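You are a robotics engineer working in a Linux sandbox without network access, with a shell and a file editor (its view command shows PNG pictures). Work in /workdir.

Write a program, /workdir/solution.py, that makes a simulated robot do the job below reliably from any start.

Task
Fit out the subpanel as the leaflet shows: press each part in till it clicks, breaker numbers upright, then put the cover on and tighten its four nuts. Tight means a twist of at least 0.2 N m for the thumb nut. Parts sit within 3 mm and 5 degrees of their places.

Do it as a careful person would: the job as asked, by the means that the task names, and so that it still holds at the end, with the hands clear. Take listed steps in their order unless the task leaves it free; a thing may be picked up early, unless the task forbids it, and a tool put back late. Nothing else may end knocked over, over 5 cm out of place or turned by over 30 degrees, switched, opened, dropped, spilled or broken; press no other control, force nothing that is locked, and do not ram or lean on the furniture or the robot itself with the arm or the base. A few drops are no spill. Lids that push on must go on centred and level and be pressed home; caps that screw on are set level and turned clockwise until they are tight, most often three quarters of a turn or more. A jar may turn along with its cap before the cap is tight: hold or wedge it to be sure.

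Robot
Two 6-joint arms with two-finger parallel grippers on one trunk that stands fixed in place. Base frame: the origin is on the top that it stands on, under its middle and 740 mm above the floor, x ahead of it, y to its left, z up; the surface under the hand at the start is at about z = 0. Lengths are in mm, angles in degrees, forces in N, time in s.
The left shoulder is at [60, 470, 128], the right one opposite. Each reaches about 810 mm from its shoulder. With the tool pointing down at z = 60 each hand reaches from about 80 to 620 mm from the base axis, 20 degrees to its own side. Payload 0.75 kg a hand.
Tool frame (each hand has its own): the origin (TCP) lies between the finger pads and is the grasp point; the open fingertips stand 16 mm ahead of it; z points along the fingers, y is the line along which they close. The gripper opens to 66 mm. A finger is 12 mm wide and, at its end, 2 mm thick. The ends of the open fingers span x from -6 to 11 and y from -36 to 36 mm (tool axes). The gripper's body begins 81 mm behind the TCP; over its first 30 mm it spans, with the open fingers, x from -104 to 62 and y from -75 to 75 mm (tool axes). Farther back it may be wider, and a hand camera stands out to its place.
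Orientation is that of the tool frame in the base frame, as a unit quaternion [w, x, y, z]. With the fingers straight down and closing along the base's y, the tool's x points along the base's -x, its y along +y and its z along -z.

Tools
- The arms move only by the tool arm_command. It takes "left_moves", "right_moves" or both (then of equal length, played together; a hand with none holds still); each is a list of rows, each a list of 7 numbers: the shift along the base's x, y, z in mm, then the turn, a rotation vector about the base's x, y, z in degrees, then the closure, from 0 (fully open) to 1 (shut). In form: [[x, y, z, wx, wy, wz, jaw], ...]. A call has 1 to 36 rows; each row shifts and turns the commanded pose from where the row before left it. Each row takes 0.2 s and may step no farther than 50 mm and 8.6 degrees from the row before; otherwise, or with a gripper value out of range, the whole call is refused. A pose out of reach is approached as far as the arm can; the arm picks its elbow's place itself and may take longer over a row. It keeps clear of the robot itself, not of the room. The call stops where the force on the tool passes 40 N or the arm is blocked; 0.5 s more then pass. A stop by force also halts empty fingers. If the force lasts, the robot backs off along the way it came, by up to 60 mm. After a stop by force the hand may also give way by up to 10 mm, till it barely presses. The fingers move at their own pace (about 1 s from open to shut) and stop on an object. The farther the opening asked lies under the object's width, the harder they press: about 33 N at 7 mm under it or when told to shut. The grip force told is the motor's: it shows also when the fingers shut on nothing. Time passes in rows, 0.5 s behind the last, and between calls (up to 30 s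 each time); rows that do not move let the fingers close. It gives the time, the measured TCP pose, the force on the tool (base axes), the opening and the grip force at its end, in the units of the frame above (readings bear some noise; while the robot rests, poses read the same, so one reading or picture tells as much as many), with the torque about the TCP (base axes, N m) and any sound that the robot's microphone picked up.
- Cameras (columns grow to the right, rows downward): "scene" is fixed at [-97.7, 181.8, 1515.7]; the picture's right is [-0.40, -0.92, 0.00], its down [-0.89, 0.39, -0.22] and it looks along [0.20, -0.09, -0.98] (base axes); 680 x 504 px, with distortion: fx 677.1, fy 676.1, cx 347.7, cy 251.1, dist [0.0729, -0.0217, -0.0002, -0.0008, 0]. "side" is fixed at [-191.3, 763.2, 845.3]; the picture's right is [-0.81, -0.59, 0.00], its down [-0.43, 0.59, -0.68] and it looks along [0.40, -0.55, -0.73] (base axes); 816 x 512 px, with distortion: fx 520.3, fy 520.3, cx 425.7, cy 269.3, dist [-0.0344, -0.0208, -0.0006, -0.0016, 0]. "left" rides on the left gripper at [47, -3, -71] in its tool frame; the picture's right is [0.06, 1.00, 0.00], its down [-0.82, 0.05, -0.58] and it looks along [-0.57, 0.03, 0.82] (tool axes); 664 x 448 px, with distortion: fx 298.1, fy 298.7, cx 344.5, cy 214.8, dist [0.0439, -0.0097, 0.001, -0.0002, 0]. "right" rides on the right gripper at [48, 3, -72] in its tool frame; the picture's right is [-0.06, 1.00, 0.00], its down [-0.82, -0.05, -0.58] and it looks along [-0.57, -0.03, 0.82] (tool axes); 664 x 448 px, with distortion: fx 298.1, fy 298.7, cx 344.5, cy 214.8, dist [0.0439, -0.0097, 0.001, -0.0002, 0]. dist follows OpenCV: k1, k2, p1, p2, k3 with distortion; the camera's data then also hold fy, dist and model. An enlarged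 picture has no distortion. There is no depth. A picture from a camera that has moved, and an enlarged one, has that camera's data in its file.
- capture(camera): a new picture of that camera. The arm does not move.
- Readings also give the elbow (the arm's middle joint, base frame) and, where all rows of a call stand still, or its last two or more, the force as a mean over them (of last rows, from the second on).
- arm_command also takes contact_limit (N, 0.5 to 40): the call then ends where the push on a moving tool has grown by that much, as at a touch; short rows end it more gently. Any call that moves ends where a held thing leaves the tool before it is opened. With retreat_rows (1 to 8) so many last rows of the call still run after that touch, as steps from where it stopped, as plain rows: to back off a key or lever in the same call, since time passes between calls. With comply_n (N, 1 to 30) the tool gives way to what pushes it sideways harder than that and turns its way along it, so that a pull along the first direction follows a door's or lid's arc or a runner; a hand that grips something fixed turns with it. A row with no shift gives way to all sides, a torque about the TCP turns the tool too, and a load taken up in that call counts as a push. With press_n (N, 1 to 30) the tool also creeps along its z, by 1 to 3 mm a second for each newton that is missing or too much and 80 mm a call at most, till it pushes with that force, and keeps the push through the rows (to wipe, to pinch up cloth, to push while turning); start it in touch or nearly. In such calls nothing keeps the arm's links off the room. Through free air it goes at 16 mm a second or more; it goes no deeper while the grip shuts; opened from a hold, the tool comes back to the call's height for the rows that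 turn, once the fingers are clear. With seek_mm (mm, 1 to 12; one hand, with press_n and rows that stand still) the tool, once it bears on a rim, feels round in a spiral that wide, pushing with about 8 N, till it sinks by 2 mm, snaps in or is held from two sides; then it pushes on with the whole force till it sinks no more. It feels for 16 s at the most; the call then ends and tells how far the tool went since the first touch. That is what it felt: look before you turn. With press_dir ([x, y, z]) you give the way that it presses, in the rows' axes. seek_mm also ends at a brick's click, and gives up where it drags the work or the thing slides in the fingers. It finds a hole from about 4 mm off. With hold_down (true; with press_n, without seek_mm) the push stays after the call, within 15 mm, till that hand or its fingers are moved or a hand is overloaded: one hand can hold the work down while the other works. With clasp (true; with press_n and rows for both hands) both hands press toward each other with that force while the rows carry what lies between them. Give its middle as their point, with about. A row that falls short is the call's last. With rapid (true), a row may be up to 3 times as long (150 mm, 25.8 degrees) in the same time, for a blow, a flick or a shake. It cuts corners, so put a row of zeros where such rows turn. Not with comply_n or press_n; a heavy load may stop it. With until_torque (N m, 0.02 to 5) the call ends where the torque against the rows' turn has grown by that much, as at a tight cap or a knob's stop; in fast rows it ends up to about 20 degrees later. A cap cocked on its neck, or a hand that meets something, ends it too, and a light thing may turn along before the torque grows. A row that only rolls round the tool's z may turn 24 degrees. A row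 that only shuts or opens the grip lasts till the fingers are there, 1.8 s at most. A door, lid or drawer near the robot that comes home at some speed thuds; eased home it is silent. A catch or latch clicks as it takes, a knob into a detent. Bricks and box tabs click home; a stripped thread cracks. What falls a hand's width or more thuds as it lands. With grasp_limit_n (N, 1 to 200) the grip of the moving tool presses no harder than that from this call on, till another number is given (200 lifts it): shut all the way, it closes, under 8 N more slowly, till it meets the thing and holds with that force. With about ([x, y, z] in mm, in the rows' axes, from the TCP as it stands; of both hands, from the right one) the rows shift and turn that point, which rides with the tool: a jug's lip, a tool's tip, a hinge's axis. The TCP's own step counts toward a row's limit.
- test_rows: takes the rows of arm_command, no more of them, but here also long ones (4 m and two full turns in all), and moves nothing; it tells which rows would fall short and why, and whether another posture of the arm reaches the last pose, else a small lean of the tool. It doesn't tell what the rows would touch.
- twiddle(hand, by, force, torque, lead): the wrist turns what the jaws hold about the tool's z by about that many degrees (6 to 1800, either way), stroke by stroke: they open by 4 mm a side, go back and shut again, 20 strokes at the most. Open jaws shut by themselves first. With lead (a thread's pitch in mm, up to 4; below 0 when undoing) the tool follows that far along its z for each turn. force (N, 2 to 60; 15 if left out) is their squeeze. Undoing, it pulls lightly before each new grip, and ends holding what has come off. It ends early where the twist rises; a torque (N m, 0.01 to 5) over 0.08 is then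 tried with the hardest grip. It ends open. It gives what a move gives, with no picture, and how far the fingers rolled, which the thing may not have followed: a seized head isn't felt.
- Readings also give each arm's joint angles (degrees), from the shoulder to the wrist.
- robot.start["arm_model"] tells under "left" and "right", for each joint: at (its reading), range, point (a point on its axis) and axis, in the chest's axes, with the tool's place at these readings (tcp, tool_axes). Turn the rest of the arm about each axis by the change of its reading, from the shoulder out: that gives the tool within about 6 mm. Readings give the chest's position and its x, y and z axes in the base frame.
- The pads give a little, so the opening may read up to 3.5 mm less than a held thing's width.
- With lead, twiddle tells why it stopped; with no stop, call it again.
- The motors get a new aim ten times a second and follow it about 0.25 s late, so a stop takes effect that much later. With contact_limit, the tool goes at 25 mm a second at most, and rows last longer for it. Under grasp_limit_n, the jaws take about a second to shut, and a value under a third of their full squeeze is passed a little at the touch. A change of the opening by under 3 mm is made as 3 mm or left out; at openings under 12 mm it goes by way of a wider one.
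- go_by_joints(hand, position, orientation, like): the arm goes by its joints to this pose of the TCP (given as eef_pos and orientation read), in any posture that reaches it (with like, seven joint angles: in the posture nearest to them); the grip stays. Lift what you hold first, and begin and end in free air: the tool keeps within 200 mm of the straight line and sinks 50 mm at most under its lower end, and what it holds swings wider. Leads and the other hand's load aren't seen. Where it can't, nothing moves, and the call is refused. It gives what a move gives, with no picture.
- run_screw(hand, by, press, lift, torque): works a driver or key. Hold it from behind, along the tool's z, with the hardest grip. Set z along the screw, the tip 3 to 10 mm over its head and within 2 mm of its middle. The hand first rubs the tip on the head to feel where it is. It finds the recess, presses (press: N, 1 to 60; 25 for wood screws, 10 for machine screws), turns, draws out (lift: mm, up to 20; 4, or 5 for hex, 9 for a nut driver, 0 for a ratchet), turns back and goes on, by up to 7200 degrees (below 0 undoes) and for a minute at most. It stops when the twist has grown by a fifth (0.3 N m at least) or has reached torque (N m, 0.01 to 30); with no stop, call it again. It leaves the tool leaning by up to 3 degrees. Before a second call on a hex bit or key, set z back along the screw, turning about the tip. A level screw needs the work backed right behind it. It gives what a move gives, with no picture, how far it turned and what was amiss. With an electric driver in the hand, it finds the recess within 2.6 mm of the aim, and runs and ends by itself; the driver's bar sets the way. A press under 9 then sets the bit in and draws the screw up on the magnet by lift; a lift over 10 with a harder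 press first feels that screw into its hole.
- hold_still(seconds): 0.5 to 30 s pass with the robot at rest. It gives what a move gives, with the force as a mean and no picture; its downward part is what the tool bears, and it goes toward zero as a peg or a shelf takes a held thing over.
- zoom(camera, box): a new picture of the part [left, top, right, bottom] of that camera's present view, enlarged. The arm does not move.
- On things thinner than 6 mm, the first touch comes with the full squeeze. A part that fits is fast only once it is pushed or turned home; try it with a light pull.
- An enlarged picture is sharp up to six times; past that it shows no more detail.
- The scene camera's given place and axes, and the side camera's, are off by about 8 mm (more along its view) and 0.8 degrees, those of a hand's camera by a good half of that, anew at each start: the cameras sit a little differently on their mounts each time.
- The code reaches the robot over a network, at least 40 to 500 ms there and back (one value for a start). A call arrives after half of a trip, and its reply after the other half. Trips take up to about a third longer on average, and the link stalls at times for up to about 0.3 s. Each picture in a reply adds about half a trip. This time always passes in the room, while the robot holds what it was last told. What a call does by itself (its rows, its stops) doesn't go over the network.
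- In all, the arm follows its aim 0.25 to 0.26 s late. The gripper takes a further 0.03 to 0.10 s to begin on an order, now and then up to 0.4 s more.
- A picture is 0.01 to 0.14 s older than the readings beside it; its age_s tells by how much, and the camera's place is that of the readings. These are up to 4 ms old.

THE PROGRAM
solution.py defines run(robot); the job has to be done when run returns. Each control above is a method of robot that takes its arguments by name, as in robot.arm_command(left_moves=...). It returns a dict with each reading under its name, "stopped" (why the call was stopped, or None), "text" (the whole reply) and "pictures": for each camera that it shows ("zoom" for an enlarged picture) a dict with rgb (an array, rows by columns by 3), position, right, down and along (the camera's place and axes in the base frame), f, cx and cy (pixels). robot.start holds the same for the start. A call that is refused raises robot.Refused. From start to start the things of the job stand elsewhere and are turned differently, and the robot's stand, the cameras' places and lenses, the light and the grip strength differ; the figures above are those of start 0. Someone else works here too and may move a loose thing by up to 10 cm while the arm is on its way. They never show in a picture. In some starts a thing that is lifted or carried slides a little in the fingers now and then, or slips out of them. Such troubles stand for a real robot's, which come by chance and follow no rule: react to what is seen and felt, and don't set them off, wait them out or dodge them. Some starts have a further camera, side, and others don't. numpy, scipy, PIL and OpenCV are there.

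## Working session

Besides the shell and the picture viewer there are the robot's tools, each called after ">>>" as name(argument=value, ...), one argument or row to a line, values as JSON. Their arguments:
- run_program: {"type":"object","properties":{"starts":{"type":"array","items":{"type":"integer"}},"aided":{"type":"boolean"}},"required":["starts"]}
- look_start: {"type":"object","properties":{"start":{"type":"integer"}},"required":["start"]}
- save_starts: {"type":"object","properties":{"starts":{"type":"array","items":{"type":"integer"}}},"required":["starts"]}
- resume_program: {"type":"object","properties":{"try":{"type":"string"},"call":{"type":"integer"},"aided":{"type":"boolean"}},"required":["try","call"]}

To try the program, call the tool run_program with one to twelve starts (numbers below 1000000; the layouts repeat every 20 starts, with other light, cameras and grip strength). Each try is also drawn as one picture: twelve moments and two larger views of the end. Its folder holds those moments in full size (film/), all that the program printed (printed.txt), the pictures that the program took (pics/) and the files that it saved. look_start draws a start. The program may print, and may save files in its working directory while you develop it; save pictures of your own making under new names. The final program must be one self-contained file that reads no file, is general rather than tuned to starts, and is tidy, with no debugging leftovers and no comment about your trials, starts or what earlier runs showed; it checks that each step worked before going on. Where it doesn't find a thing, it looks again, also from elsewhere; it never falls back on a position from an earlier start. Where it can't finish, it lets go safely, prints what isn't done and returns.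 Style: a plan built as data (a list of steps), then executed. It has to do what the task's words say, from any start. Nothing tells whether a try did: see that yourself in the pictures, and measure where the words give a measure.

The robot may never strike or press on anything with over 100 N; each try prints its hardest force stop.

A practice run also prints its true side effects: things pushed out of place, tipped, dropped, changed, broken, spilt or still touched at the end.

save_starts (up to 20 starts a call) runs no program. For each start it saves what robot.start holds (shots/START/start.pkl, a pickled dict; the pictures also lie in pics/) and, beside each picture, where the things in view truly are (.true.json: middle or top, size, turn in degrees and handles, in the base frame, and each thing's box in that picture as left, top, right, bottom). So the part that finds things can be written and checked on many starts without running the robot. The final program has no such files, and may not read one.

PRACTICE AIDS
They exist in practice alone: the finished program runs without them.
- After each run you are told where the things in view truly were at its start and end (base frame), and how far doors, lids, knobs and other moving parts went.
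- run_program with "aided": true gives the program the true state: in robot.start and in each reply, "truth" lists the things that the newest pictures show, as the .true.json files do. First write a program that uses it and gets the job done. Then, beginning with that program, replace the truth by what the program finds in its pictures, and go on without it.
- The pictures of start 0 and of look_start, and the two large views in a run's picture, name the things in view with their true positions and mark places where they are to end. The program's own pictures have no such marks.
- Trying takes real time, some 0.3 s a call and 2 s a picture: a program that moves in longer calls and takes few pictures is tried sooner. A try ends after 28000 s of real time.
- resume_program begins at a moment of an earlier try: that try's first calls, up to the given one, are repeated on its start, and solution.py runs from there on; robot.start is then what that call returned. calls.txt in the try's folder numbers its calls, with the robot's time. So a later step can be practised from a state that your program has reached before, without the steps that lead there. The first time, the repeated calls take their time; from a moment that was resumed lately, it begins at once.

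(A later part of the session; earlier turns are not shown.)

```bash
cd /workdir && cat src/b_models.py src/c_find.py
```

```text
# ---------------------------------------------------------------- the things of the job

GREY, DARK, COPPER, GREEN = (135, 140, 148), (62, 63, 66), (190, 110, 65), (50, 108, 66)
WHITE, STEEL, BRASS, BLACK = (210, 210, 208), (185, 187, 191), (158, 120, 54), (55, 55, 57)
YELLOW, RED, BLUE, SHEET = (200, 163, 42), (168, 60, 58), (58, 90, 150), (135, 142, 155)
FLOOR, RIM, SLOT = 14.0, 67.5, 26.5
HOLES = [(-82, 75), (-82, 0), (-82, -75)]
LUGS = [(76.1, 21), (76.1, -21)]
STUDS = [(-104, 134), (104, -134), (104, 134), (-104, -134)]


def both(span):
    return span, (-span[1], -span[0])


def disc(x, y, radius, z, colour):
    return x, y, radius, z - 0.3, z + 0.02, colour, 1.0


def panel_shape():
    blocks = [box((-117, 117), (-147, 147), (0, FLOOR), GREY, 0),
              box((-48.3, 38.5), (-108, 108), (FLOOR, 19.5), DARK),
              box((8.9, 29.7), (-104.4, 104.4), (19.5, 19.7), COPPER)]
    blocks += [box(x, (-148, 148), (0, RIM), GREY, 0.5) for x in both((115, 118))]
    blocks += [box((-118, 118), y, (0, RIM), GREY, 0.5) for y in both((145, 148))]
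    blocks += [box(x, y, (64, RIM), GREY, 0.5) for x in both((92.8, 115)) for y in both((122.8, 145))]
    blocks += [box(x, (-108, 108), (19.5, 26), DARK) for x in ((-48.3, -43.2), (33.4, 38.5))]
    blocks += [box((11.5, 27.3), (y - 0.8, y + 0.8), (19.7, 27.4), (150, 75, 40), 0.5)
               for y in SLOT * (np.arange(8) - 3.5)]
    blocks += [box((38.5, x), (y - 5, y + 5), (FLOOR, 14.5), COPPER) for x, y in LUGS]
    for y, colour in ((86.1, WHITE), (-86.1, GREEN)):
        blocks += [box((62.8, 89.6), (y - 34.5, y + 34.5), (FLOOR, 14.3), colour, 0)]
        blocks += [box(x, (y - 34.5, y + 34.5), (FLOOR, 18), colour) for x in ((62.8, 66.6), (85.8, 89.6))]
        blocks += [box((62.8, 89.6), (y + a, y + b), (FLOOR, 18), colour) for a, b in both((30.7, 34.5))]
    drums = [(x, y, 3.8, RIM, 81.4, STEEL, 0.5) for x, y in STUDS]
    drums += [(x, y, 7.9, FLOOR, 30, STEEL, 1.0) for x, y in LUGS]
    drums += [disc(x, y, 11, FLOOR, (85, 70, 48)) for x, y in HOLES]
    return Shape(blocks, drums, 4.0)


def leaflet_shape():
    front = [(x + 148 * up, y, 257 * up) for up in (0, 1) for y in (-210, 210) for x in (0, 2)]
    return Shape([(np.array(front, float), (225, 222, 210), 1.0)], spacing=10.0)


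def cover_shape():
    blocks = [box(x, (-148, 148), (0, 2), SHEET) for x in ((-118, -28.4), (18.3, 118))]
    blocks += [box((-28.4, 18.3), y, (0, 2), SHEET) for y in both((106.8, 148))]
    blocks += [box((37, 47), (-34.2, 34.2), (2, 25), BLACK), box((-70.8, -34.4), (-106.2, 106.2), (2, 2.1), WHITE)]
    return Shape(blocks, [disc(x, y, 4.4, 2, WOOD) for x, y in STUDS], 4.0)


def breaker_shape(colour, poles=1):
    more = SLOT / 2 * (poles - 1)
    blocks = [box((-38, 38), (-12.6 - more, 12.6 + more), (0, 46), BLACK),
              box((-22, 22), (-12.6 - more, 12.6 + more), (46, 60), colour),
              box((-2, 6.4), (-5.5 - more, 5.5 + more), (60, 69), BLACK, 0.5)]
    return Shape(blocks, [(-30.5, y, 3.9, 46, 47, STEEL, 1.0) for y in {-more, more}], 2.5)


def bar_shape(colour):
    return Shape([box((-9.1, 9.1), (-30, 30), (0, 15), colour),
                  box((-5.1, 5.1), (-28, 28), (15, 25.1), (165, 165, 166))], spacing=2.0)


def round_shape(neck, shoulder, radius, top, colour, bore=None, shade=None):
    drums = [(0, 0, radius, shoulder, top, colour, 1.0), (0, 0, neck, 0, shoulder, colour, 0.5)]
    return Shape([], drums + ([disc(0, 0, bore, top, shade)] if bore else []), 2.0)


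@dataclass(eq=False)
class Kind:
    """A kind of thing, with its origin in the middle of its underside. The fingers close along its x
    on width, with their tips at the height grip; period is the turn after which it looks the same."""
    name: str
    shape: Shape
    period: float = 360
    width: float = 0
    grip: float = 0
    handle: float = 0
    faces_robot: bool = False
    centre: float = 2.0


PANEL = Kind("panel", panel_shape(), faces_robot=True)
LEAFLET = Kind("leaflet", leaflet_shape(), faces_robot=True)
COVER = Kind("cover", cover_shape(), 360, 10, 5, handle=42)
BUSHING = Kind("bushing", round_shape(10.7, 9, 16, 22, WHITE, 7.3, (85, 85, 85)), 0, 32, 12)
LUG_COVER = Kind("lug cover", Shape([], [(0, 0, 12.5, 0, 22, YELLOW, 1), (0, 0, 11.5, 22, 23, YELLOW, 0)], 2), 0, 25, 10)
NUT = Kind("thumb nut", round_shape(8.3, 5.3, 12.8, 14.6, BRASS, 4.05, (70, 45, 15)), 0, 25.6, 6)
NEUTRAL_BAR = Kind("neutral bar", bar_shape((178, 174, 168)), 180, 10.2, 16)
GROUND_BAR = Kind("ground bar", bar_shape(GREEN), 180, 10.2, 16)
DOUBLE_BREAKER = Kind("double breaker", breaker_shape(BLACK, 2), 360, 44, 47.5)
RED_BREAKER = Kind("red breaker", breaker_shape(RED), 360, 44, 47.5)
BLUE_BREAKER = Kind("blue breaker", breaker_shape(BLUE), 360, 44, 47.5)
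YELLOW_BREAKER = Kind("yellow breaker", breaker_shape(YELLOW), 360, 44, 47.5)


# ---------------------------------------------------------------- finding things

@lru_cache(None)
def top_view(kind):
    """The kind seen from above: the size of a cell, and for each height and colour the cells that show it."""
    points = kind.shape.points
    cell = max(2.0, np.ptp(points[:, :2], axis=0).max() / 50)
    n = int(np.linalg.norm(points[:, :2], axis=1).max() / cell) + 4
    x, y = (a.ravel() for a in np.mgrid[-n:n + 1, -n:n + 1] * cell)
    eye = np.array([0.01, 0.01, 1e4])
    depth, solid, _ = kind.shape.cast(eye, unit(np.c_[x, y, 0 * x] - eye))
    hit = np.isfinite(depth)
    keys = np.c_[np.round((eye[2] - depth[hit]) / (2 * cell)) * 2 * cell, kind.shape.colours[solid[hit]]]
    patches = []
    for key in np.unique(keys, axis=0):
        mask = np.zeros(len(x), np.float32)
        mask[hit] = (keys == key).all(1)
        if mask.sum() > 0.03 * hit.sum():
            patches.append((key[0], tone(key[1:]), mask.reshape(2 * n + 1, -1)))
    return cell, patches


@lru_cache(16)
def table_tone(picture):
    """How far the picture's light and colour cast shift the tone of the wooden top."""
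    off = picture.tones(1.2)[::4, ::4].reshape(-1, 3) - tone(WOOD)
    wooden = (np.abs(off) < (0.45, 0.15, 0.2)).all(1)
    return np.median(off[wooden], axis=0) if wooden.sum() > 50 else np.zeros(3)


def resembles(picture, points, colour):
    """How like the tone colour the picture is at these points of the base frame, from 0 to 1."""
    pixels = picture.pixels(points)
    off = picture.sample(picture.tones(1.2), pixels) - table_tone(picture) - colour
    spread = (0.45, 0.2, 0.25) + np.abs(colour) * (0, 0.35, 0.35)
    return (picture.inside(pixels) * np.exp(-((off / spread) ** 2).sum(-1))).astype(np.float32)


def suspects(pictures, kind, area, yaws):
    """The places in the area (x from, to, y from, to) whose colours look most like the kind from above."""
    cell, patches = top_view(kind)
    n = len(patches[0][2]) // 2
    x, y = np.mgrid[area[0] - n * cell:area[1] + n * cell:cell, area[2] - n * cell:area[3] + n * cell:cell]
    whole = sum(mask for _, _, mask in patches)
    ring = cv2.dilate(whole, np.ones((7, 7))) - cv2.dilate(whole, np.ones((3, 3)))
    layers = []
    for z, colour, mask in patches:
        alike = np.max([resembles(picture, np.stack([x, y, z + 0 * x], -1), colour) for picture in pictures], 0)
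        share = np.sqrt(mask.sum()) / sum(np.sqrt(m.sum()) for _, _, m in patches)
        layers.append((alike, share * (mask / mask.sum() - 0.7 * ring / ring.sum())))
    scores = np.array([sum(cv2.filter2D(alike, -1, cv2.warpAffine(mask, spin, mask.shape)) for alike, mask in layers)
                       for spin in (cv2.getRotationMatrix2D((n, n), yaw, 1) for yaw in yaws)])
    best = scores.max(0) * (x >= area[0]) * (x <= area[1]) * (y >= area[2]) * (y <= area[3])
    peaks = np.argwhere((best == cv2.dilate(best, np.ones((9, 9)))) & (best > 0.1))
    peaks = sorted(map(tuple, peaks), key=lambda p: -best[p])[:25]
    return [level(x[p], y[p], yaws[scores[:, p[0], p[1]].argmax()]) for p in peaks]


def measure(picture, kind, T, others=(), spread=(8, 8, 0.3, 0.2, 0.2, 8), reaches=(8, 5, 3, 2)):
    """Fits a thing that is near the pose T to the picture: its pose and the share of its edges that are seen."""
    back = inv(picture.place)
    scene = [(shape, back @ place) for shape, place in others]
    found, score, _ = fit(picture, kind.shape, back @ T, spread, scene, back[:3, 2], reaches)
    return picture.place @ found, score


def footprint(shape, T):
    return cv2.convexHull(apply(T, shape.points)[:, :2].astype(np.float32))


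def overlaps(shape, T, others):
    mine = footprint(shape, T)
    return any(cv2.intersectConvexConvex(mine, footprint(*other))[0] > 0.25 * cv2.contourArea(mine) for other in others)


def hue_match(picture, kind, T):
    """How well the hues of the thing's top faces agree with the picture, from 0 to 1."""
    cell, patches = top_view(kind)
    matches, weights = [], []
    for z, colour, mask in patches:
        cells = (np.argwhere(mask) - len(mask) // 2) * cell
        points = apply(T, np.c_[cells, np.full(len(cells), z)])
        matches.append(np.percentile(resembles(picture, points, colour), 70))
        weights.append(np.sqrt(len(cells)) * (0.2 + np.linalg.norm(colour[1:])))
    return np.average(matches, weights=weights)


def in_view(picture, kind, T, others=()):
    """The share of a thing that lies in the picture and behind none of the others."""
    back = inv(picture.place)
    points = apply(back @ T, kind.shape.points[::len(kind.shape.points) // 60 + 1])
    depth, _ = trace([(shape, back @ place) for shape, place in others], unit(points), back[:3, 2])
    return np.mean(picture.inside(picture.project(points)) & (depth > np.linalg.norm(points, axis=1)) & (points[:, 2] > 0))


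def find(pictures, kind, area, others=(), count=1):
    """Up to count things of the kind that stand on the table within the area, as (score, pose), the surest first."""
    step = 4 if top_view(kind)[0] > 2 else 12
    yaws = np.arange(-40, 41, step) if kind.faces_robot else np.arange(0, kind.period or 1, step)
    trials, tried = [], 0
    for guess in suspects(pictures, kind, area, yaws):
        if tried == count + 3 or overlaps(kind.shape, guess, others):
            continue
        picture = max(pictures, key=lambda p: in_view(p, kind, guess) * p.focal[0] ** 0.05)
        if in_view(picture, kind, guess, others) < 0.45:
            continue
        tried += 1
        scale = picture.focal[0] / np.linalg.norm(picture.place[:3, 3] - guess[:3, 3])
        first = int(np.clip(3 * top_view(kind)[0] * scale, 5, 24))
        for flip in (0, 180) if kind.period == 360 and not kind.faces_robot else (0,):
            T, score = measure(picture, kind, guess @ level(0, 0, flip), others, (10, 10, 1.5, 0.5, 0.5, 10),
                               (first, first * 2 // 3, 5, 3, 2, 2))
            trials.append((score * hue_match(picture, kind, T), level(T[0, 3], T[1, 3], yaw_of(T))))
    found = []
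    for score, T in sorted(trials, key=lambda trial: -trial[0]):
        if not overlaps(kind.shape, T, [*others, *((kind.shape, place) for _, place in found)]):
            found.append((score, T))
    return found[:count]
```

```bash
cd /workdir && cat src/d_arm.py
```

```text
# ---------------------------------------------------------------- the arms

DOWN = pose(rotation=np.diag([-1.0, 1.0, -1.0]))
OPEN, TIP = 66.0, 16.0
FINGER = (48, 48, 50)


def finger_section(z, opening, side):
    """The four corners of a finger's cross-section at z along the tool."""
    back = TIP - z
    return [(x, side * (opening / 2 + 0.078 * back + y), z)
            for y in (0, min(1.5 + 0.274 * back, 22)) for x in (-1.4 - 0.319 * back, 8.5 + 0.226 * back + 7 * (z < -43))]


@lru_cache(64)
def finger_shape(opening):
    spans = ((TIP, -28, 1), (-28, -40, 0), (-40, -46, 0), (-46, -70, 0))
    return Shape([(np.array(finger_section(a, opening, side) + finger_section(b, opening, side)), FINGER, weight)
                  for side in (1, -1) for a, b, weight in spans], spacing=2.0)


@lru_cache(64)
def hand_points(opening):
    """Points on the outside of the fingers, the camera and the gripper's body, in the tool frame."""
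    sections = np.array([finger_section(z, opening, side) for z in np.r_[TIP:-75:-7] for side in (1, -1)])
    fingers = np.vstack([sections.reshape(-1, 3), (sections[:, 0::2] + sections[:, 1::2]).reshape(-1, 3) / 2])
    body = np.mgrid[-100:58:5j, -71:71:5j, -77:-170:3j].reshape(3, -1).T
    return np.vstack([fingers, body, [(60, y, -62) for y in (-20, 0, 20)]])


class Chain:
    """The kinematics of one arm."""

    STRETCH = 598.0

    def __init__(self, model, chest):
        self.real = [j for j, axis in enumerate(model["axis"]) if np.any(axis)]
        self.axes, self.points = unit(np.array(model["axis"])[self.real]), np.array(model["point"])[self.real]
        self.rest, self.range = np.array(model["at"])[self.real], np.array(model["range"])[self.real]
        self.chest, self.tool = chest, pose(model["tcp"], square(model["tool_axes"]))
        self.shoulder, self.wrist = apply(chest, self.points[1]), apply(inv(self.tool), self.points[4])

    def forward(self, q):
        """The tool's pose, and how it shifts and turns for a degree of each joint."""
        T, axes, points = self.chest, [], []
        turns = Rotation.from_rotvec(self.axes * (q - self.rest)[:, None], degrees=True).as_matrix()
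        for axis, point, R in zip(self.axes, self.points, turns):
            axes.append(T[:3, :3] @ axis)
            points.append(apply(T, point))
            T = T @ pose(point - R @ point, R)
        T = T @ self.tool
        return T, np.c_[np.radians(np.cross(axes, T[:3, 3] - np.array(points))), axes].T

    def solve(self, goal, q):
        for _ in range(20):
            T, J = self.forward(q)
            miss = gap(T, goal)
            if np.abs(miss).max() < 0.005:
                break
            step = np.linalg.solve(J.T @ J + 1e-3 * np.eye(6), J.T @ miss)
            q = q + step * min(1, 25 / np.abs(step).max())
        return q

    def span(self, goal):
        return np.linalg.norm(apply(goal, self.wrist) - self.shoulder)

    def joints(self, goal):
        """Joint angles for a pose with the elbow up, or None if it is out of reach."""
        if not 170 < self.span(goal) <= self.STRETCH:
            return None
        now, then = self.points[4] - self.points[1], apply(goal, self.wrist) - self.shoulder
        swing = np.degrees(np.arctan2(then[1], then[0]) - np.arctan2(now[1], now[0])) * self.axes[0, 2]
        q = np.array([self.rest[0] + swing, 20, 80, 0, 80, 0])
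        T, J = self.forward(q)
        q[5] = gap(T, goal)[3:] @ J[3:, 5]
        q = (self.solve(goal, q) + 180) % 360 - 180
        inside = np.all(q > self.range[:, 0] + 4) and np.all(q < self.range[:, 1] - 4) and abs(q[3]) < 90
        return q if inside and np.abs(gap(self.forward(q)[0], goal)).max() < 0.1 else None

    def leaned(self, goal, most=50):
        """The pose, with the wrist leaning back to the shoulder as far as it has to for the arm to reach."""
        across = unit(np.cross(goal[:3, 3] - self.shoulder, (0, 0, 1)))
        leans = [pose(goal[:3, 3], turn(across * a) @ goal[:3, :3]) for a in np.arange(0, most, 0.5)]
        return next((T for T in leans if self.span(T) <= self.STRETCH), leans[-1])


class Unreachable(Exception):
    pass


class Arm:
    """One arm. Its true joint angles are its readings plus offsets. Friction keeps each joint behind its
    command by a lead of sag + drag while it moves up and sag - drag while it moves down; both are learnt."""

    def __init__(self, robot, side):
        start = robot.start
        self.robot, self.side, self.sign = robot, side, 1 if side == "left" else -1
        self.chain = Chain(start["arm_model"][side], pose(start["chest position"], square(start["chest axes"])))
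        self.q, self.opening, self.jaw = self.chain.rest, start[side + "_grip_width"], OPEN
        self.offsets, self.base = np.zeros(6), np.eye(4)
        self.told_mount = inv(self.chain.forward(self.q)[0]) @ Picture(start["pictures"][side]).place
        self.mount = self.told_mount
        self.aim, self.reply = self.q, start
        self.leads = np.array([[0, 0.22], [-0.5, 0.4], [-0.45, 0.45], [0, 0.15], [0, 0.15], [0, 0.25]], float)
        self.doubt = np.tile(np.diag([0.3, 0.1]) ** 2, (6, 1, 1))

    def placed(self, q):
        """The true pose of the tool at these readings."""
        return self.base @ self.chain.forward(q + self.offsets)[0]

    @property
    def tool(self):
        return self.placed(self.q)

    def joints(self, goal):
        """The readings at which the tool truly has this pose, or None."""
        q = self.chain.joints(inv(self.base) @ goal)
        return None if q is None else q - self.offsets

    def leaned(self, goal):
        return self.base @ self.chain.leaned(inv(self.base) @ goal)

    def read(self, reply):
        self.reply, self.opening = reply, reply[self.side + "_grip_width"]
        w, x, y, z = reply[self.side + "_orientation"]
        told = pose(reply[self.side + "_eef_pos"], Rotation.from_quat((x, y, z, w)).as_matrix())
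        q = np.array(reply[self.side + "_joint angles"])[self.chain.real]
        T, J = self.chain.forward(q)
        self.q = q + np.linalg.solve(J.T @ J + 2 * np.eye(6), J.T @ gap(T, told))
        return reply

    def look(self):
        picture = Picture(self.robot.capture(camera=self.side)["pictures"][self.side])
        self.q = self.chain.solve(picture.place @ inv(self.told_mount), self.q)
        picture.place = self.tool @ self.mount
        return picture

    def fingers(self):
        return finger_shape(round(self.opening * 2) / 2), self.tool

    def reset(self, goal):
        """Goes to a pose in free air by a call that also makes the commanded pose known again."""
        self.aim = self.joints(self.leaned(goal)) + self.leads[:, 0]
        T = self.chain.forward(self.aim)[0]
        x, y, z, w = Rotation.from_matrix(T[:3, :3]).as_quat()
        self.read(self.robot.go_by_joints(hand=self.side, position=T[:3, 3].tolist(), orientation=[w, x, y, z]))

    def send(self, aims, **options):
        """Plays joint commands, one to a row. Returns why the arm stopped short, or None."""
        for first in range(0, len(aims), 36):
            poses = [self.chain.forward(q)[0] for q in [self.aim, *aims[first:first + 36]]]
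            rows = [[*map(float, gap(a, b)), 1 - self.jaw / OPEN] for a, b in zip(poses, poses[1:])]
            self.read(self.robot.arm_command(**{self.side + "_moves": rows}, **options))
            self.aim = aims[first:first + 36][-1]
            if self.reply["stopped"]:
                self.aim = self.q + self.leads[:, 0]
                return self.reply["stopped"]
        return None

    def learn(self, before, asked):
        """Updates sag and drag from where the joints came to rest after a move."""
        moved, lead = self.q - before, self.aim - self.q
        wander = 0.04 + np.array([0, 0.012, 0.008, 0, 0.003, 0]) * np.abs(moved[1:3]).sum()
        for j in range(6):
            self.doubt[j] += np.diag([wander[j], 0.4 * wander[j]]) ** 2
            h = np.array([1, np.sign(asked[j])])
            surprise = lead[j] - h @ self.leads[j]
            if h[1] and (moved[j] * h[1] > 0.12 or surprise * h[1] > 0):
                gain = self.doubt[j] @ h / (h @ self.doubt[j] @ h + 0.13 ** 2)
                self.leads[j] += gain * surprise
                self.leads[j, 1] = np.clip(self.leads[j, 1], 0.05, 1.5)
                self.doubt[j] -= np.outer(gain, h @ self.doubt[j])

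    def follow(self, path, speed=45.0, **options):
        """Moves through these readings, at most speed mm a row, and eases into the last."""
        before, aims, points = self.q, [], [self.q, *path]
        asked = np.where(np.abs(points[-1] - points[-2]) > 0.05, points[-1] - points[-2], 0)
        held = (asked == 0) & (np.abs(points[-1] - self.q) < 0.05)
        lead = np.where(held, self.aim - self.q, self.leads[:, 0] + self.leads[:, 1] * np.sign(asked))
        fine = np.vstack([np.linspace(a, b, 7)[1:] for a, b in zip(points, points[1:])])
        fine = np.vstack([self.aim, fine + lead])
        poses = [self.chain.forward(q)[0] for q in fine]
        gaps = np.array([gap(a, b) for a, b in zip(poses, poses[1:])])
        rows = np.maximum(np.linalg.norm(gaps[:, :3], axis=1) / speed, np.linalg.norm(gaps[:, 3:], axis=1) / 7.8)
        clock = np.r_[0, np.cumsum(rows + 1e-9)]
        ease = [t for t in clock[-1] - np.array([0.55, 0.15]) if t > 0.1] + [clock[-1]]
        for t in [*np.linspace(0, ease[0], int(np.ceil(ease[0])) + 1)[1:], *ease[1:]]:
            aims.append(np.array([np.interp(t, clock, column) for column in fine.T]))
        stopped = self.send(aims, **options)
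        if not stopped:
            self.learn(before, asked)
        return stopped

    def line(self, start, goal):
        """Readings along a straight line between two poses of about the same turn."""
        way = gap(start, goal)
        shares = np.linspace(0, 1, int(np.linalg.norm(way[:3]) / 30) + 2)[1:]
        poses = [pose(start[:3, 3] + s * way[:3], turn(s * way[3:]) @ start[:3, :3]) for s in shares]
        return [self.needed(self.leaned(T)) for T in poses]

    def needed(self, goal):
        q = self.joints(goal)
        if q is None:
            raise Unreachable(f"the {self.side} arm can't reach {goal[:3, 3].round()}")
        return q

    def slide(self, goal, **options):
        return self.follow(self.line(self.tool, goal), **options)

    def travel(self, goal, height):
        """Goes up to the height, across and down to the goal."""
        here = self.tool
        above = shifted(goal, 0, 0, max(height - goal[2, 3], 0))
        path = self.line(here, shifted(here, 0, 0, height - here[2, 3])) if here[2, 3] < height - 10 else []
        path.append(self.needed(self.leaned(above)))
        return self.follow(path + (self.line(above, goal) if goal[2, 3] < height else []))

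    def settle(self, goal, within, point=(0, 0, 0), tries=6):
        """Nudges the joints till a point that rides with the tool is within (shifts and turns) of where the goal
        has it. Joints stick and slip, so each nudge moves only those that are worth the scatter."""
        for attempt in range(tries + 1):
            miss = gap(self.tool @ pose(point), goal @ pose(point)) / within
            LOG("settle", self.side, miss * within)  #DBG
            if np.abs(miss).max() < 1 or attempt == tries:
                return miss * within
            J = self.chain.forward(self.q + self.offsets)[1]
            J[:3] += np.radians(np.cross(J[3:].T, self.tool[:3, :3] @ point)).T
            J /= np.array(within)[:, None]
            choices = []
            for chosen in np.array(list(np.ndindex((2,) * 6)), bool)[1:]:
                step = np.zeros(6)
                step[chosen] = np.linalg.lstsq(J[:, chosen], miss, rcond=None)[0]
                scatter = 0.1 + np.maximum(0.2 - np.abs(step), 0)
                cost = ((miss - J @ step) ** 2).sum() + ((J * scatter)[:, chosen] ** 2).sum() + 0.02 * step @ step
                choices.append((cost, step))
            self.follow([self.q + min(choices, key=lambda choice: choice[0])[1]])

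    def grip(self, opening):
        self.jaw = float(np.clip(opening, 0, OPEN))
        self.send([self.aim])


def fit_fingers(picture, mount):
    """The hand camera's true place on the gripper, from the open fingers in its picture."""
    told, shape, trials = inv(mount), finger_shape(OPEN), []
    for depth in (-8, 0, 8):
        T = sweep(picture, shape, told @ pose((0, 0, depth)), 40, up=-told[:3, 2], step=3)
        trials.append(fit(picture, shape, pose(T[:3, 3], told[:3, :3]), (5, 5, 5, 0.5, 0.5, 0.5), up=-told[:3, 2],
                          reaches=(20, 14, 8, 5, 3, 3), pivot=mount[:3, 3], prior=told))
    T, score, _ = max(trials, key=lambda trial: trial[1])
    return inv(T), score


def calibrate(arms, views, panel, mounts):
    """Sets the arms' joint offsets and camera mounts so that all views of the panel agree; returns its pose.
    A view is (arm, readings, the panel's pose in the camera's frame, the covariance of that pose)."""
    spread = np.tile([1, 1, 1, 2.5, 1.5, 3, 0.6, 0.6, 0.8, 0.4, 0.4, 0.4, 0.7, 0.7, 1, 0.2, 0.2, 0.01], len(arms))
    floor = np.diag([0.15, 0.15, 0.15, 0.05, 0.05, 0.04]) ** 2
    weights = [np.linalg.cholesky(np.linalg.inv(0.25 * covariance + floor)).T for *_, covariance in views]

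    def misses(x):
        for arm, values, mount in zip(arms, (x[3:] * spread).reshape(len(arms), -1), mounts):
            arm.offsets, arm.mount = values[:6], mount @ nudge(values[6:12])
            arm.base = pose(arm.chain.shoulder) @ nudge(values[12:]) @ pose(-arm.chain.shoulder)
        back = inv(level(*x[:3]))
        return np.concatenate([x[3:], *(weight @ six(back @ arm.placed(q) @ arm.mount @ T)
                                        for (arm, q, T, _), weight in zip(views, weights))])

    x = np.r_[panel[:2, 3], yaw_of(panel), np.zeros(len(spread))]
    x = least_squares(misses, x, loss="soft_l1", f_scale=2, ftol=1e-4, diff_step=None).x
    LOG("calib", x[:3], (x[3:] * spread).reshape(len(arms), -1), np.abs(misses(x)[len(spread):]).reshape(-1, 6).max(1))  #DBG
    misses(x)
    return level(*x[:3])
```

```bash
cd /workdir && cat src/e_job.py dev/harness.py solution.py src/build.py
```

```text
# ---------------------------------------------------------------- the job

TABLE = (30, 680, -700, 700)
CRUISE = 185.0
TILTS = (0, 8, 16, 24, 34, 45)
STOCK = [(COVER, 1), (DOUBLE_BREAKER, 1), (RED_BREAKER, 3), (BLUE_BREAKER, 2), (YELLOW_BREAKER, 1),
         (GROUND_BAR, 1), (BUSHING, 3), (LUG_COVER, 2), (NEUTRAL_BAR, 1), (NUT, 4)]
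VIEWPOINTS = [(-20, 60, 210, -30, (0, 0)), (-60, 110, 140, -80, (0, 8)), (20, 100, 130, -130, (10, 0)),
              (10, 60, 150, -175, (-10, -8)), (-20, 30, 130, -90, (-12, 0)), (-70, 60, 135, -20, (10, 10)),
              (-10, 30, 140, 30, (0, -10))]


@dataclass(eq=False)
class Thing:
    kind: Kind
    pose: np.ndarray
    fitted: bool = False


class Failed(Exception):
    pass


@dataclass
class Option:
    """A way to hold a thing that has the given pose: grasp is the tool's pose in the thing's frame."""
    cost: float
    pose: np.ndarray
    grasp: np.ndarray

    @property
    def tool(self):
        return self.pose @ self.grasp


def grasp(kind, spin, tilt):
    """The tool's pose in the frame of a thing that it holds, turned by spin and tilted about the closing line."""
    height = kind.grip + 4 * np.cos(np.radians(tilt)) + 6 * abs(np.sin(np.radians(tilt)))
    pads = level(kind.handle, 0, 90 + spin, height) @ DOWN @ pose(rotation=turn(0, tilt, 0))
    return pads @ pose((-kind.centre, 0, 4 - TIP))


class Job:
    def __init__(self, robot):
        self.robot = robot
        self.arms = [Arm(robot, "left"), Arm(robot, "right")]
        self.things, self.panel, self.views, self.mounts = [], None, [], []
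        self.scene_fix = np.eye(4)
        columns = [(*arm.chain.shoulder[:2], radius, 0, top, BLACK, 0) for arm in self.arms
                   for radius, top in ((108, 22), (68, 200))]
        self.frame = Shape(drums=columns + [(0, 0, 50, 0, 70, BLACK, 0), (-10, 0, 35, 0, 400, BLACK, 0)], spacing=10)

    def scene(self, but=None):
        return [(thing.kind.shape, thing.pose) for thing in self.things if thing is not but]

    # -------- looking

    def park(self, arm, far=False):
        spot = level(60, 730 * arm.sign, 90 * arm.sign, 330) if far else level(330, 500 * arm.sign, 0, 280)
        arm.travel(spot @ DOWN, 280)

    def overview(self, area=TABLE):
        """Pictures of the area from the scene camera: the whole view and enlarged parts of it."""
        whole = Picture(self.robot.capture(camera="scene")["pictures"]["scene"])
        points = whole.pixels(np.mgrid[area[0]:area[1]:12j, area[2]:area[3]:24j, 30:31].reshape(3, -1).T)
        pictures, size = [whole], whole.size / 2.6
        for corner in np.mgrid[0:1:3j, 0:1:3j].reshape(2, -1).T * (whole.size - size):
            if (np.abs(points - corner - size / 2) < 0.4 * size).all(1).any():
                reply = self.robot.zoom(camera="scene", box=np.r_[corner, corner + size].round().astype(int).tolist())
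                pictures.append(Picture(reply["pictures"]["zoom"]))
        for picture in pictures:
            picture.place = self.scene_fix @ picture.place
        return pictures

    def align_scene(self, pictures):
        """Corrects the scene camera's given place so that it sees the panel where the hands do."""
        picture = max(pictures, key=lambda p: in_view(p, PANEL, self.panel.pose) * p.focal[0] ** 0.2)
        told = inv(picture.place) @ self.panel.pose
        T = sweep(picture, PANEL.shape, told, 0.035 * picture.focal[0], (-1.5, 0, 1.5), step=3)
        T, score, _ = fit(picture, PANEL.shape, T, (8, 8, 12, 0.8, 0.8, 0.8), reaches=(8, 5, 3, 2),
                          pivot=inv(told)[:3, 3], prior=told)
        LOG("align", score, six(self.panel.pose @ inv(T) @ inv(picture.place)))  #DBG
        if score > 0.4:
            self.scene_fix = self.panel.pose @ inv(T) @ inv(picture.place)
            for picture in pictures:
                picture.place = self.scene_fix @ picture.place

    def take_stock(self, pictures):
        for kind, count in STOCK:
            missing = count - sum(thing.kind is kind for thing in self.things)
            if missing:
                found = find(pictures, kind, TABLE, self.scene(), missing)
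                LOG("stock", kind.name, [(round(s, 2), six(T)[[0, 1, 5]].round(1).tolist()) for s, T in found])  #DBG
                self.things += [Thing(kind, T) for score, T in found if score > 0.2]

    def view_panel(self, arm, reach):
        """Adds a view of the panel to those that calibrate the arms; returns where it shows the panel."""
        picture = arm.look()
        back = inv(picture.place)
        others = [(shape, back @ T) for shape, T in [*self.scene(self.panel), arm.fingers()]]
        T = sweep(picture, PANEL.shape, back @ self.panel.pose, reach, (-6, -3, 0, 3, 6), others, step=3)
        T, score, covariance = fit(picture, PANEL.shape, T, (20, 20, 20, 5, 5, 5), others, reaches=(16, 12, 8, 5, 3, 2))
        LOG("view", arm.side, round(score, 2), six(picture.place @ T))  #DBG
        if score > 0.5:
            self.views.append((arm, arm.q, T, covariance))
        return score > 0.5

    def get_ready(self):
        for arm in self.arms:
            arm.reset(shifted(arm.tool, 0, 0, 20))
            arm.travel(level(290, 470 * arm.sign, 0, 260) @ DOWN, 260)
            self.park(arm, far=True)
        pictures = self.overview()
        for kind in (PANEL, LEAFLET):
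            self.things += [Thing(kind, T, True) for score, T in find(pictures, kind, TABLE, self.scene()) if score > 0.3]
        self.panel = self.things[0]
        for arm in self.arms:
            self.park(arm)
            mount, score = fit_fingers(arm.look(), arm.mount)
            LOG("fingers", arm.side, score, six(inv(arm.mount) @ mount))  #DBG
            arm.mount = mount
            self.mounts.append(mount)
        for arm in self.arms:
            for k, (x, y, z, yaw, lean) in enumerate(VIEWPOINTS):
                place = level(x, y * arm.sign, yaw * arm.sign, z) @ pose(rotation=turn(lean[0] * arm.sign, lean[1], 0))
                arm.travel(arm.leaned(self.panel.pose @ place @ DOWN), 0)
                if self.view_panel(arm, 90 if k == 0 else 45) and k == 0:
                    self.panel.pose = calibrate(self.arms, self.views, self.panel.pose, self.mounts)
            self.panel.pose = calibrate(self.arms, self.views, self.panel.pose, self.mounts)
            self.park(arm)
        self.align_scene(pictures)
        self.take_stock(pictures)

    # -------- choosing holds

    def room(self, tool, opening, but):
        """How far the hand stays from everything but that thing."""
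        points = apply(tool, hand_points(round(opening)))
        near = [(shape, T) for shape, T in [*self.scene(but), (self.frame, np.eye(4))]
                if len(shape.colours) > 5 or shape is LEAFLET.shape or np.linalg.norm(T[:2, 3] - tool[:2, 3]) < 200]
        return min(points[:, 2].min() + 6, *(shape.distance(apply(inv(T), points)) for shape, T in near))

    def options(self, arm, thing, place, tilt, slack):
        """The best hold with this tilt on the thing at that place, for each grasp that it can't lose by symmetry."""
        kind, best = thing.kind, {}
        for spin in np.arange(0, 360, 180 if kind.period else 15):
            key = spin if kind.period == 360 else 0
            option = Option(0, place @ level(0, 0, spin - key), grasp(kind, key, tilt))
            span = arm.chain.span(option.tool)
            room = self.room(option.tool, kind.width + slack, thing) if span < Chain.STRETCH else 0
            option.cost = 0.3 * max(12 - room, 0) + 0.1 * max(span - 570, 0)
            if room > 1.5 and option.cost < best.get(key, Option(np.inf, 0, 0)).cost:
                q = arm.joints(option.tool)
                if q is not None:
                    above = self.room(shifted(option.tool, 0, 0, 9), kind.width + slack, thing)
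                    option.cost += (q[5] / 120) ** 2 + max(12 - above, 0)
                    best[key] = min(option, best.get(key, option), key=lambda choice: choice.cost)
        return best

    def carry(self, arm, thing, start, end, tilt):
        """The best pair of holds (at start, at end) with which this arm can carry the thing, or None."""
        ends = self.options(arm, thing, end, tilt, 8)
        starts = self.options(arm, thing, start, tilt, 16) if ends else {}
        pairs = [(starts[key], ends[key]) for key in starts if key in ends]
        return min(pairs, key=lambda pair: pair[0].cost + pair[1].cost, default=None)

    def free_spots(self, thing, arms):
        """Places on the table, clear of everything else, that these arms reach best."""
        outlines = [footprint(*other) for other in self.scene(thing)]
        outlines += [footprint(Shape(drums=[(*drum, BLACK, 0)]), np.eye(4)) for drum in self.frame.drums]
        spots = []
        for x, y in np.mgrid[80:500:15, -560:560:15].reshape(2, -1).T:
            span = max(np.hypot(*(arm.chain.shoulder[:2] - (x, y))) for arm in arms)
            for yaw in (0, 90) if span < 640 and thing.kind.period else (0,) if span < 640 else ():
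                corners = footprint(thing.kind.shape, level(x, y, yaw))[:, 0]
                room = -max(cv2.pointPolygonTest(outline, (float(a), float(b)), True)
                            for outline in outlines for a, b in [*corners[::len(corners) // 5 + 1], (x, y)])
                if room > 18:
                    spots.append((max(span, 450) + 2 * max(50 - room, 0) + 0.1 * yaw, level(x, y, yaw)))
        return [T for _, T in sorted(spots, key=lambda spot: spot[0])]

    def route(self, thing, goal):
        """The next carry on the thing's way to its goal: arm, hold at the start, hold at the end, is that the goal."""
        for size in TILTS:
            finishes = [(arm, tilt) for arm in self.arms for tilt in {size, -size} if self.options(arm, thing, goal, tilt, 8)]
            direct = [(arm, *pair, True) for arm, tilt in finishes if (pair := self.carry(arm, thing, thing.pose, goal, tilt))]
            if direct:
                return min(direct, key=lambda hop: hop[1].cost + hop[2].cost)
            for first in TILTS if finishes and thing.kind is not COVER else ():
                starts = [(arm, tilt) for arm in self.arms for tilt in {first, -first}
                          if self.options(arm, thing, thing.pose, tilt, 16)]
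                for arm, tilt in starts:
                    for last, last_tilt in finishes:
                        for spot in self.free_spots(thing, (arm, last))[:40:4]:
                            pair = self.carry(arm, thing, thing.pose, spot, tilt)
                            if pair and self.carry(last, thing, spot, goal, last_tilt):
                                return arm, *pair, False
        raise Failed(f"no way to carry the {thing.kind.name}")

    # -------- picking and putting down

    def use(self, arm):
        for other in self.arms:
            if other is not arm and other.sign * other.tool[1, 3] < 400:
                self.park(other)

    def spot(self, arm, thing):
        """Measures a thing on the table with the hand's camera. Returns whether it is where it was thought to be."""
        picture, kind = arm.look(), thing.kind
        others = [*self.scene(thing), arm.fingers()]
        T, score = measure(picture, kind, thing.pose, others, (8, 8, 0.7, 0.3, 0.3, 8), (18, 12, 8, 5, 3, 2))
        LOG("spot", kind.name, score, hue_match(picture, kind, T), six(inv(thing.pose) @ T))  #DBG
        if score < 0.45:
            return False
        thing.pose = level(T[0, 3], T[1, 3], yaw_of(T) if kind.period else yaw_of(thing.pose))
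        return True

    def pick(self, arm, thing, hold):
        kind = thing.kind
        self.use(arm)
        arm.jaw = OPEN
        thing.pose = hold.pose
        arm.travel(arm.leaned(shifted(hold.tool, 0, 0, max(60, 115 - hold.tool[2, 3]))), CRUISE)
        if not self.spot(arm, thing):
            return None
        goal = thing.pose @ hold.grasp
        arm.jaw = min(kind.width + 16, OPEN)
        arm.slide(shifted(goal, 0, 0, 22))
        arm.settle(shifted(goal, 0, 0, 22), (2, 2, 4, 2, 2, 2), (0, 0, TIP), 3)
        arm.slide(goal, speed=15)
        arm.settle(goal, (1.5, 1.5, 1.5, 2, 2, 2), (0, 0, TIP), 3)
        held = inv(arm.tool) @ thing.pose
        arm.grip(0)
        LOG("gripped", kind.name, arm.opening, six(inv(goal) @ arm.tool))  #DBG
        held[1, 3] = inv(hold.grasp)[1, 3]
        arm.slide(shifted(arm.tool, 0, 0, 40), speed=20)
        return self.check_hold(arm, thing, held)

    def check_hold(self, arm, thing, held):
        """Measures how the thing sits in the fingers: its pose in the tool's frame, or None if it is gone."""
        kind, picture = thing.kind, arm.look()
        back = inv(picture.place)
        others = [(shape, back @ T) for shape, T in [*self.scene(thing), arm.fingers()]]
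        T, score, cov = fit(picture, kind.shape, back @ arm.tool @ held, (0.7, 3, 3, 6, 2, 2 if kind.period else 0.01), others,
                            back[:3, 2], (14, 10, 6, 4, 3, 2), (kind.handle, 0, kind.grip + 4))
        now = inv(arm.tool) @ picture.place @ T
        LOG("hold", kind.name, score, six(inv(held) @ now), six(now), np.sqrt(np.diag(cov)))  #DBG
        return now

    def put_down(self, arm, thing, held, place):
        goal = place @ inv(held)
        arm.travel(shifted(goal, 0, 0, 20), CRUISE)
        arm.settle(shifted(goal, 0, 0, 20), (3, 3, 3, 2, 2, 3), held[:3, 3], 2)
        arm.slide(shifted(goal, 0, 0, -1.5), speed=10)
        LOG("put", six(arm.tool @ held))  #DBG
        T = arm.tool @ held
        thing.pose = level(T[0, 3], T[1, 3], yaw_of(T))
        arm.grip(thing.kind.width + 12)
        arm.slide(shifted(arm.tool, 0, 0, 50), speed=25)
import os; os.environ['OMP_NUM_THREADS']=os.environ['OPENBLAS_NUM_THREADS']='1'
import sys,pickle,time,numpy as np,cv2
cv2.setNumThreads(1)
import sol
np.set_printoptions(precision=2,suppress=True,linewidth=200)
LOGF=[None]; REC=[None]
def LOG(*a):
    if LOGF[0] is None: LOGF[0]=open('log.txt','a')
    r=REC[0]
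    print(f'#{r.n if r else 0}',*[round(float(x),2) if isinstance(x,(float,np.floating)) else x for x in a],file=LOGF[0],flush=True)
sol.LOG=LOG
SKIP=('time_s','left_','right_','chest ')
class Rec:
    def __init__(s,robot,n=0): s._r=robot; s.n=n; s.start=robot.start; s.Refused=robot.Refused; REC[0]=s; s.f=open('replies.pkl','ab')
    def __getattr__(s,k):
        f=getattr(s._r,k)
        def call(**a):
            try: r=f(**a)
            except s.Refused as e: s.n+=1; LOG('REFUSED',k,e); raise
            s.n+=1
            extra=[l for l in r['text'].split('\n') if not l.startswith(SKIP) and 'joints allow' not in l] if k not in('capture','zoom') else []
            if extra or r['stopped']: LOG('>>',k,r['stopped'],extra)
            pickle.dump((s.n,k,a,{x:y for x,y in r.items() if x not in('pictures',)}),s.f); s.f.flush()
            return r
        return call
KINDS={v.name:v for v in vars(sol).values() if isinstance(v,sol.Kind)}
class P(pickle.Pickler):
    def persistent_id(s,o): return o.name if isinstance(o,sol.Kind) else 'robot' if isinstance(o,Rec) else None
def checkpoint(job,name=None,**extra):
    n=REC[0].n
    with open(f'ck_{n}.pkl','wb') as f: P(f).dump((job,extra))
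    LOG('checkpoint',name)
def restore(path,robot=None):
    rec=Rec(robot,int(path.split('_')[-1][:-4])) if robot else None
    class U(pickle.Unpickler):
        def persistent_load(s,i): return rec if i=='robot' else KINDS[i]
    return U(open(path,'rb')).load()
sol.CHECKPOINT=checkpoint
import sys; sys.path.insert(0,'/workdir/dev')
from harness import *
from sol import *
from harness import LOG
def run(robot):
    job,x=restore('/workdir/runs/013_start1/ck_133.pkl',robot)
    arm=job.arms[1]; held,goal,th=x['held'],x['goal'],x['th']; e=6.5
    def rep(tag): LOG(tag,six(inv(goal)@arm.tool@held),arm.reply.get(arm.side+'_mean force',arm.reply[arm.side+'_force']),arm.reply[arm.side+'_moment'],'lead',arm.aim-arm.q)
    arm.slide(shifted(goal@inv(held),2.5,0,e+1),speed=10); rep('over')
    base=arm.aim.copy(); J=arm.chain.forward(arm.q)[1]
    for F in ([0,0,-4],[0,0,-8],[0,0,-14],[0,0,-20],[0,0,-26],[3,0,-26],[0,3,-26],[0,-3,-26],[0,0,-10],[0,0,0]):
        tau=J[:3].T@F*57.3/1000
        a=base+tau/np.array([1.4,1.4,1.4,.4,.4,.2])
        arm.send([(arm.aim+a)/2,a,a,a,a,a]); rep(F)
        J2=arm.chain.forward(arm.q)[1]; LOG('   tau',J2.T@np.r_[np.array(arm.reply['right_mean force'])*57.3/1000,arm.reply['right_moment']])
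    for d in ((1.5,0),(-1.5,1)):
        arm.reset(shifted(goal@inv(held),0,0,e+15))
        arm.settle(shifted(goal@inv(held),*d,e+1),(.6,.6,1.5,1,1,.7),held[:3,3],3); rep('hover')
        arm.send([arm.aim]*2,press_n=8,seek_mm=4); rep('seek')
import glob,sys,os
here=os.path.dirname(os.path.abspath(__file__))
text=''.join(open(f).read() for f in sorted(glob.glob(here+'/[a-z]*_*.py')))
open(here+'/../dev/sol.py','w').write(text+'\n\ndef LOG(*a):\n    pass\n')
if 'final' in sys.argv: open(here+'/../solution.py','w').write(''.join(l for l in text.splitlines(True) if '#DBG' not in l))
```

View /workdir/start0/pics/000_side.png

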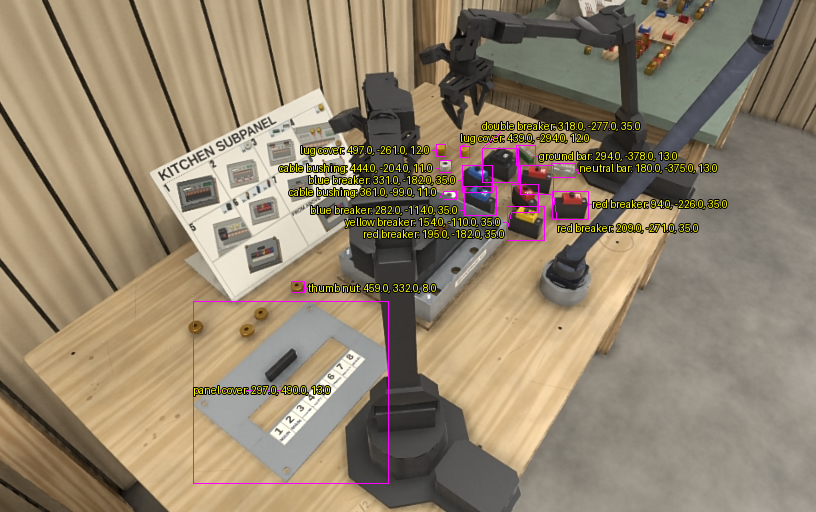

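```bash
cd /workdir && ls runs runs/014* runs/013_start1 runs/013_start1/pics && cat runs/014_start1/log.txt && cat dev/t_route.py dev/showq.py dev/dbg.py
```

```text
runs:
002_start1
003_start0
004_start0
004_start1
004_start2
004_start3
004_start4
004_start5
004_start6
004_start7
004_start8
004_start9
005_start10
005_start11
005_start12
005_start13
005_start14
005_start15
005_start16
005_start17
005_start18
005_start19
006_start1
007_start1
008_start1
009_start13
009_start19
009_start21
010_start0
010_start13
011_start0
011_start13
012_start0
012_start1
012_start5
013_start1
014_start1

runs/013_start1:
calls.txt
ck_107.pkl
ck_133.pkl
ck_59.pkl
ck_85.pkl
film
film.png
log.txt
pics
printed.txt
replies.pkl
solution.py

runs/013_start1/pics:
064_right.json
064_right.png
070_right.json
070_right.png
073_right.json
073_right.png
079_right.json
079_right.png
085_right.json
085_right.png
088_right.json
088_right.png
093_right.json
093_right.png
096_right.json
096_right.png
109_right.json
109_right.png
115_right.json
115_right.png
118_right.json
118_right.png
125_right.json
125_right.png
128_right.json
128_right.png
134_right.json
134_right.png
140_right.json
140_right.png
142_right.json
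142_right.png
148_right.json
148_right.png
150_right.json
150_right.png
164_right.json
164_right.png
169_right.json
169_right.png

runs/014_start1:
calls.txt
film
film.png
log.txt
printed.txt
replies.pkl
solution.py
#134 >> arm_command None ['stops so far: 1, the hardest at 40 N']
#134 over [ 0.3  -1.45  6.04 -0.39  0.41 -0.04] [0.7, 0.4, -0.9] [0.02, -0.03, -0.03] lead [-0.4  -0.73 -0.07  0.22 -0.23 -0.3 ]
#135 >> arm_command None ['stops so far: 1, the hardest at 40 N']
#135 [0, 0, -4] [ 0.02 -0.78 -0.42 -0.21  0.65  0.07] [1.32, 3.05, 6.18] [0.21, -0.29, -0.02] lead [-0.31  0.26  0.18 -0.1   0.75  0.01]
#135    tau [ 0.29 -3.5  -3.02  0.02 -0.98  0.02]
#136 >> arm_command None ['stops so far: 1, the hardest at 40 N']
#136 [0, 0, -8] [-0.71 -0.92 -1.22 -0.53  0.78  0.22] [0.68, 4.15, 17.94] [0.11, -0.51, 0.02] lead [-0.42  1.4   1.27 -0.    0.39  0.02]
#136    tau [ 0.89 -9.32 -6.6   0.   -1.1  -0.02]
#137 >> arm_command None ['heard: snap', 'stops so far: 1, the hardest at 40 N']
#137 [0, 0, -14] [-0.93  0.31 -2.23 -0.56  0.53  0.2 ] [1.82, 5.54, 34.9] [-0.07, -0.59, -0.07] lead [-0.64  3.37  2.53  0.22  0.61 -0.27]
#137    tau [  0.72 -17.61 -11.88  -0.19  -1.33   0.08]
#138 >> arm_command stopped in row 3 (right hand): the force on the tool passed its limit at 47 N (the readings are from after the stop); the commanded pose is now the measured one ['stops so far: 2, the hardest at 47 N', 'stopped in row 3 (right hand): the force on the tool passed its limit at 47 N (the readings are from after the stop); the commanded pose is now the measured one']
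#138 [0, 0, -20] [-0.82  0.22 -2.13 -0.56  0.53  0.19] [-1.0, 0.2, 0.1] [-0.14, -1.03, -0.21] lead [-0.07 -1.47 -0.55  0.09  0.06  0.01]
from harness import *
from sol import *
import time
SEATS=[(BUSHING,level(x,y,0,5)) for x,y in HOLES]+[(NEUTRAL_BAR,level(76.2,86.1,0,14)),(GROUND_BAR,level(76.2,-86.1,0,14))]+[(LUG_COVER,level(x,y,0,14)) for x,y in LUGS]+[(DOUBLE_BREAKER,level(-5,79.5,0,19.5))]+[(k,level(-5,(1.5-i)*26.5,0,19.5)) for i,k in enumerate([RED_BREAKER,BLUE_BREAKER,YELLOW_BREAKER,RED_BREAKER,RED_BREAKER,BLUE_BREAKER])]+[(COVER,level(0,0,0,67.5))]+[(NUT,level(x,y,0,69.5)) for x,y in STUDS]
if __name__=='__main__':
  for f in sys.argv[1:]:
    job,_=restore(f)
    for kind,S in SEATS:
        th=[t for t in job.things if t.kind is kind and not t.fitted][0]; goal=job.panel.pose@S; t0=time.time(); line=kind.name
        for k in range(3):
            arm,a,b,fin=job.route(th,goal)
            line+=f' | {arm.side} tilt {np.degrees(np.arccos(-a.tool[2,2])):.0f} cost {a.cost:.1f} {b.cost:.1f} yaw {yaw_of(a.tool@DOWN):.0f}>{yaw_of(b.tool@DOWN):.0f} to {b.pose[:2,3].round()}'
            th.pose=b.pose
            if fin: th.fitted=True; break
        print(line,round(time.time()-t0,1))
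from harness import *
from sol import *
d,side,a,b=sys.argv[1],sys.argv[2],int(sys.argv[3]),int(sys.argv[4])
job,_=restore(sys.argv[5]); arm=[x for x in job.arms if x.side==side][0]; print(arm.leads.T)
f=open(d+'/replies.pkl','rb'); aim=arm.chain.forward(arm.aim)[0]; qa=arm.aim; prev=arm.q
while True:
    try: n,k,args,r=pickle.load(f)
    except EOFError: break
    if k=='arm_command' and side+'_moves' in args:
        for row in args[side+'_moves']: aim=pose(aim[:3,3]+row[:3],turn(row[3:6])@aim[:3,:3])
    elif k=='go_by_joints' and args['hand']==side:
        w,x,y,z=args['orientation']; aim=pose(args['position'],Rotation.from_quat((x,y,z,w)).as_matrix())
    else: continue
    arm.read(r); q=arm.chain.solve(aim,arm.q)
    if a<=n<=b: print(n,len(args.get(side+'_moves',[])),'daim',q-qa,'dq',arm.q-prev,'lead',q-arm.q)
    qa,prev=q,arm.q
from sol import *
def overlay(pic,items,s=1,im=None):
    im=cv2.resize(pic.rgb,None,fx=s,fy=s,interpolation=cv2.INTER_CUBIC) if im is None else im
    back=inv(pic.place)
    for k,(shape,T) in enumerate(items):
        oth=[(a,back@b) for j,(a,b) in enumerate(items) if j!=k]
        e=Edges(pic,shape,back@T,oth,back[:3,2])
        if len(e.points)<2: continue
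        g,n,sure=e.search(back@T,2); px,_=e.at(back@T)
        for p,q,w in zip(px,g,sure):
            ok=w>.3 and np.linalg.norm(p-q)<1.2
            cv2.circle(im,tuple(np.round(((p+.5)*s-.5)*8).astype(int)),7,(0,255,0) if ok else (255,0,255),-1,cv2.LINE_AA,3)
    return im
```

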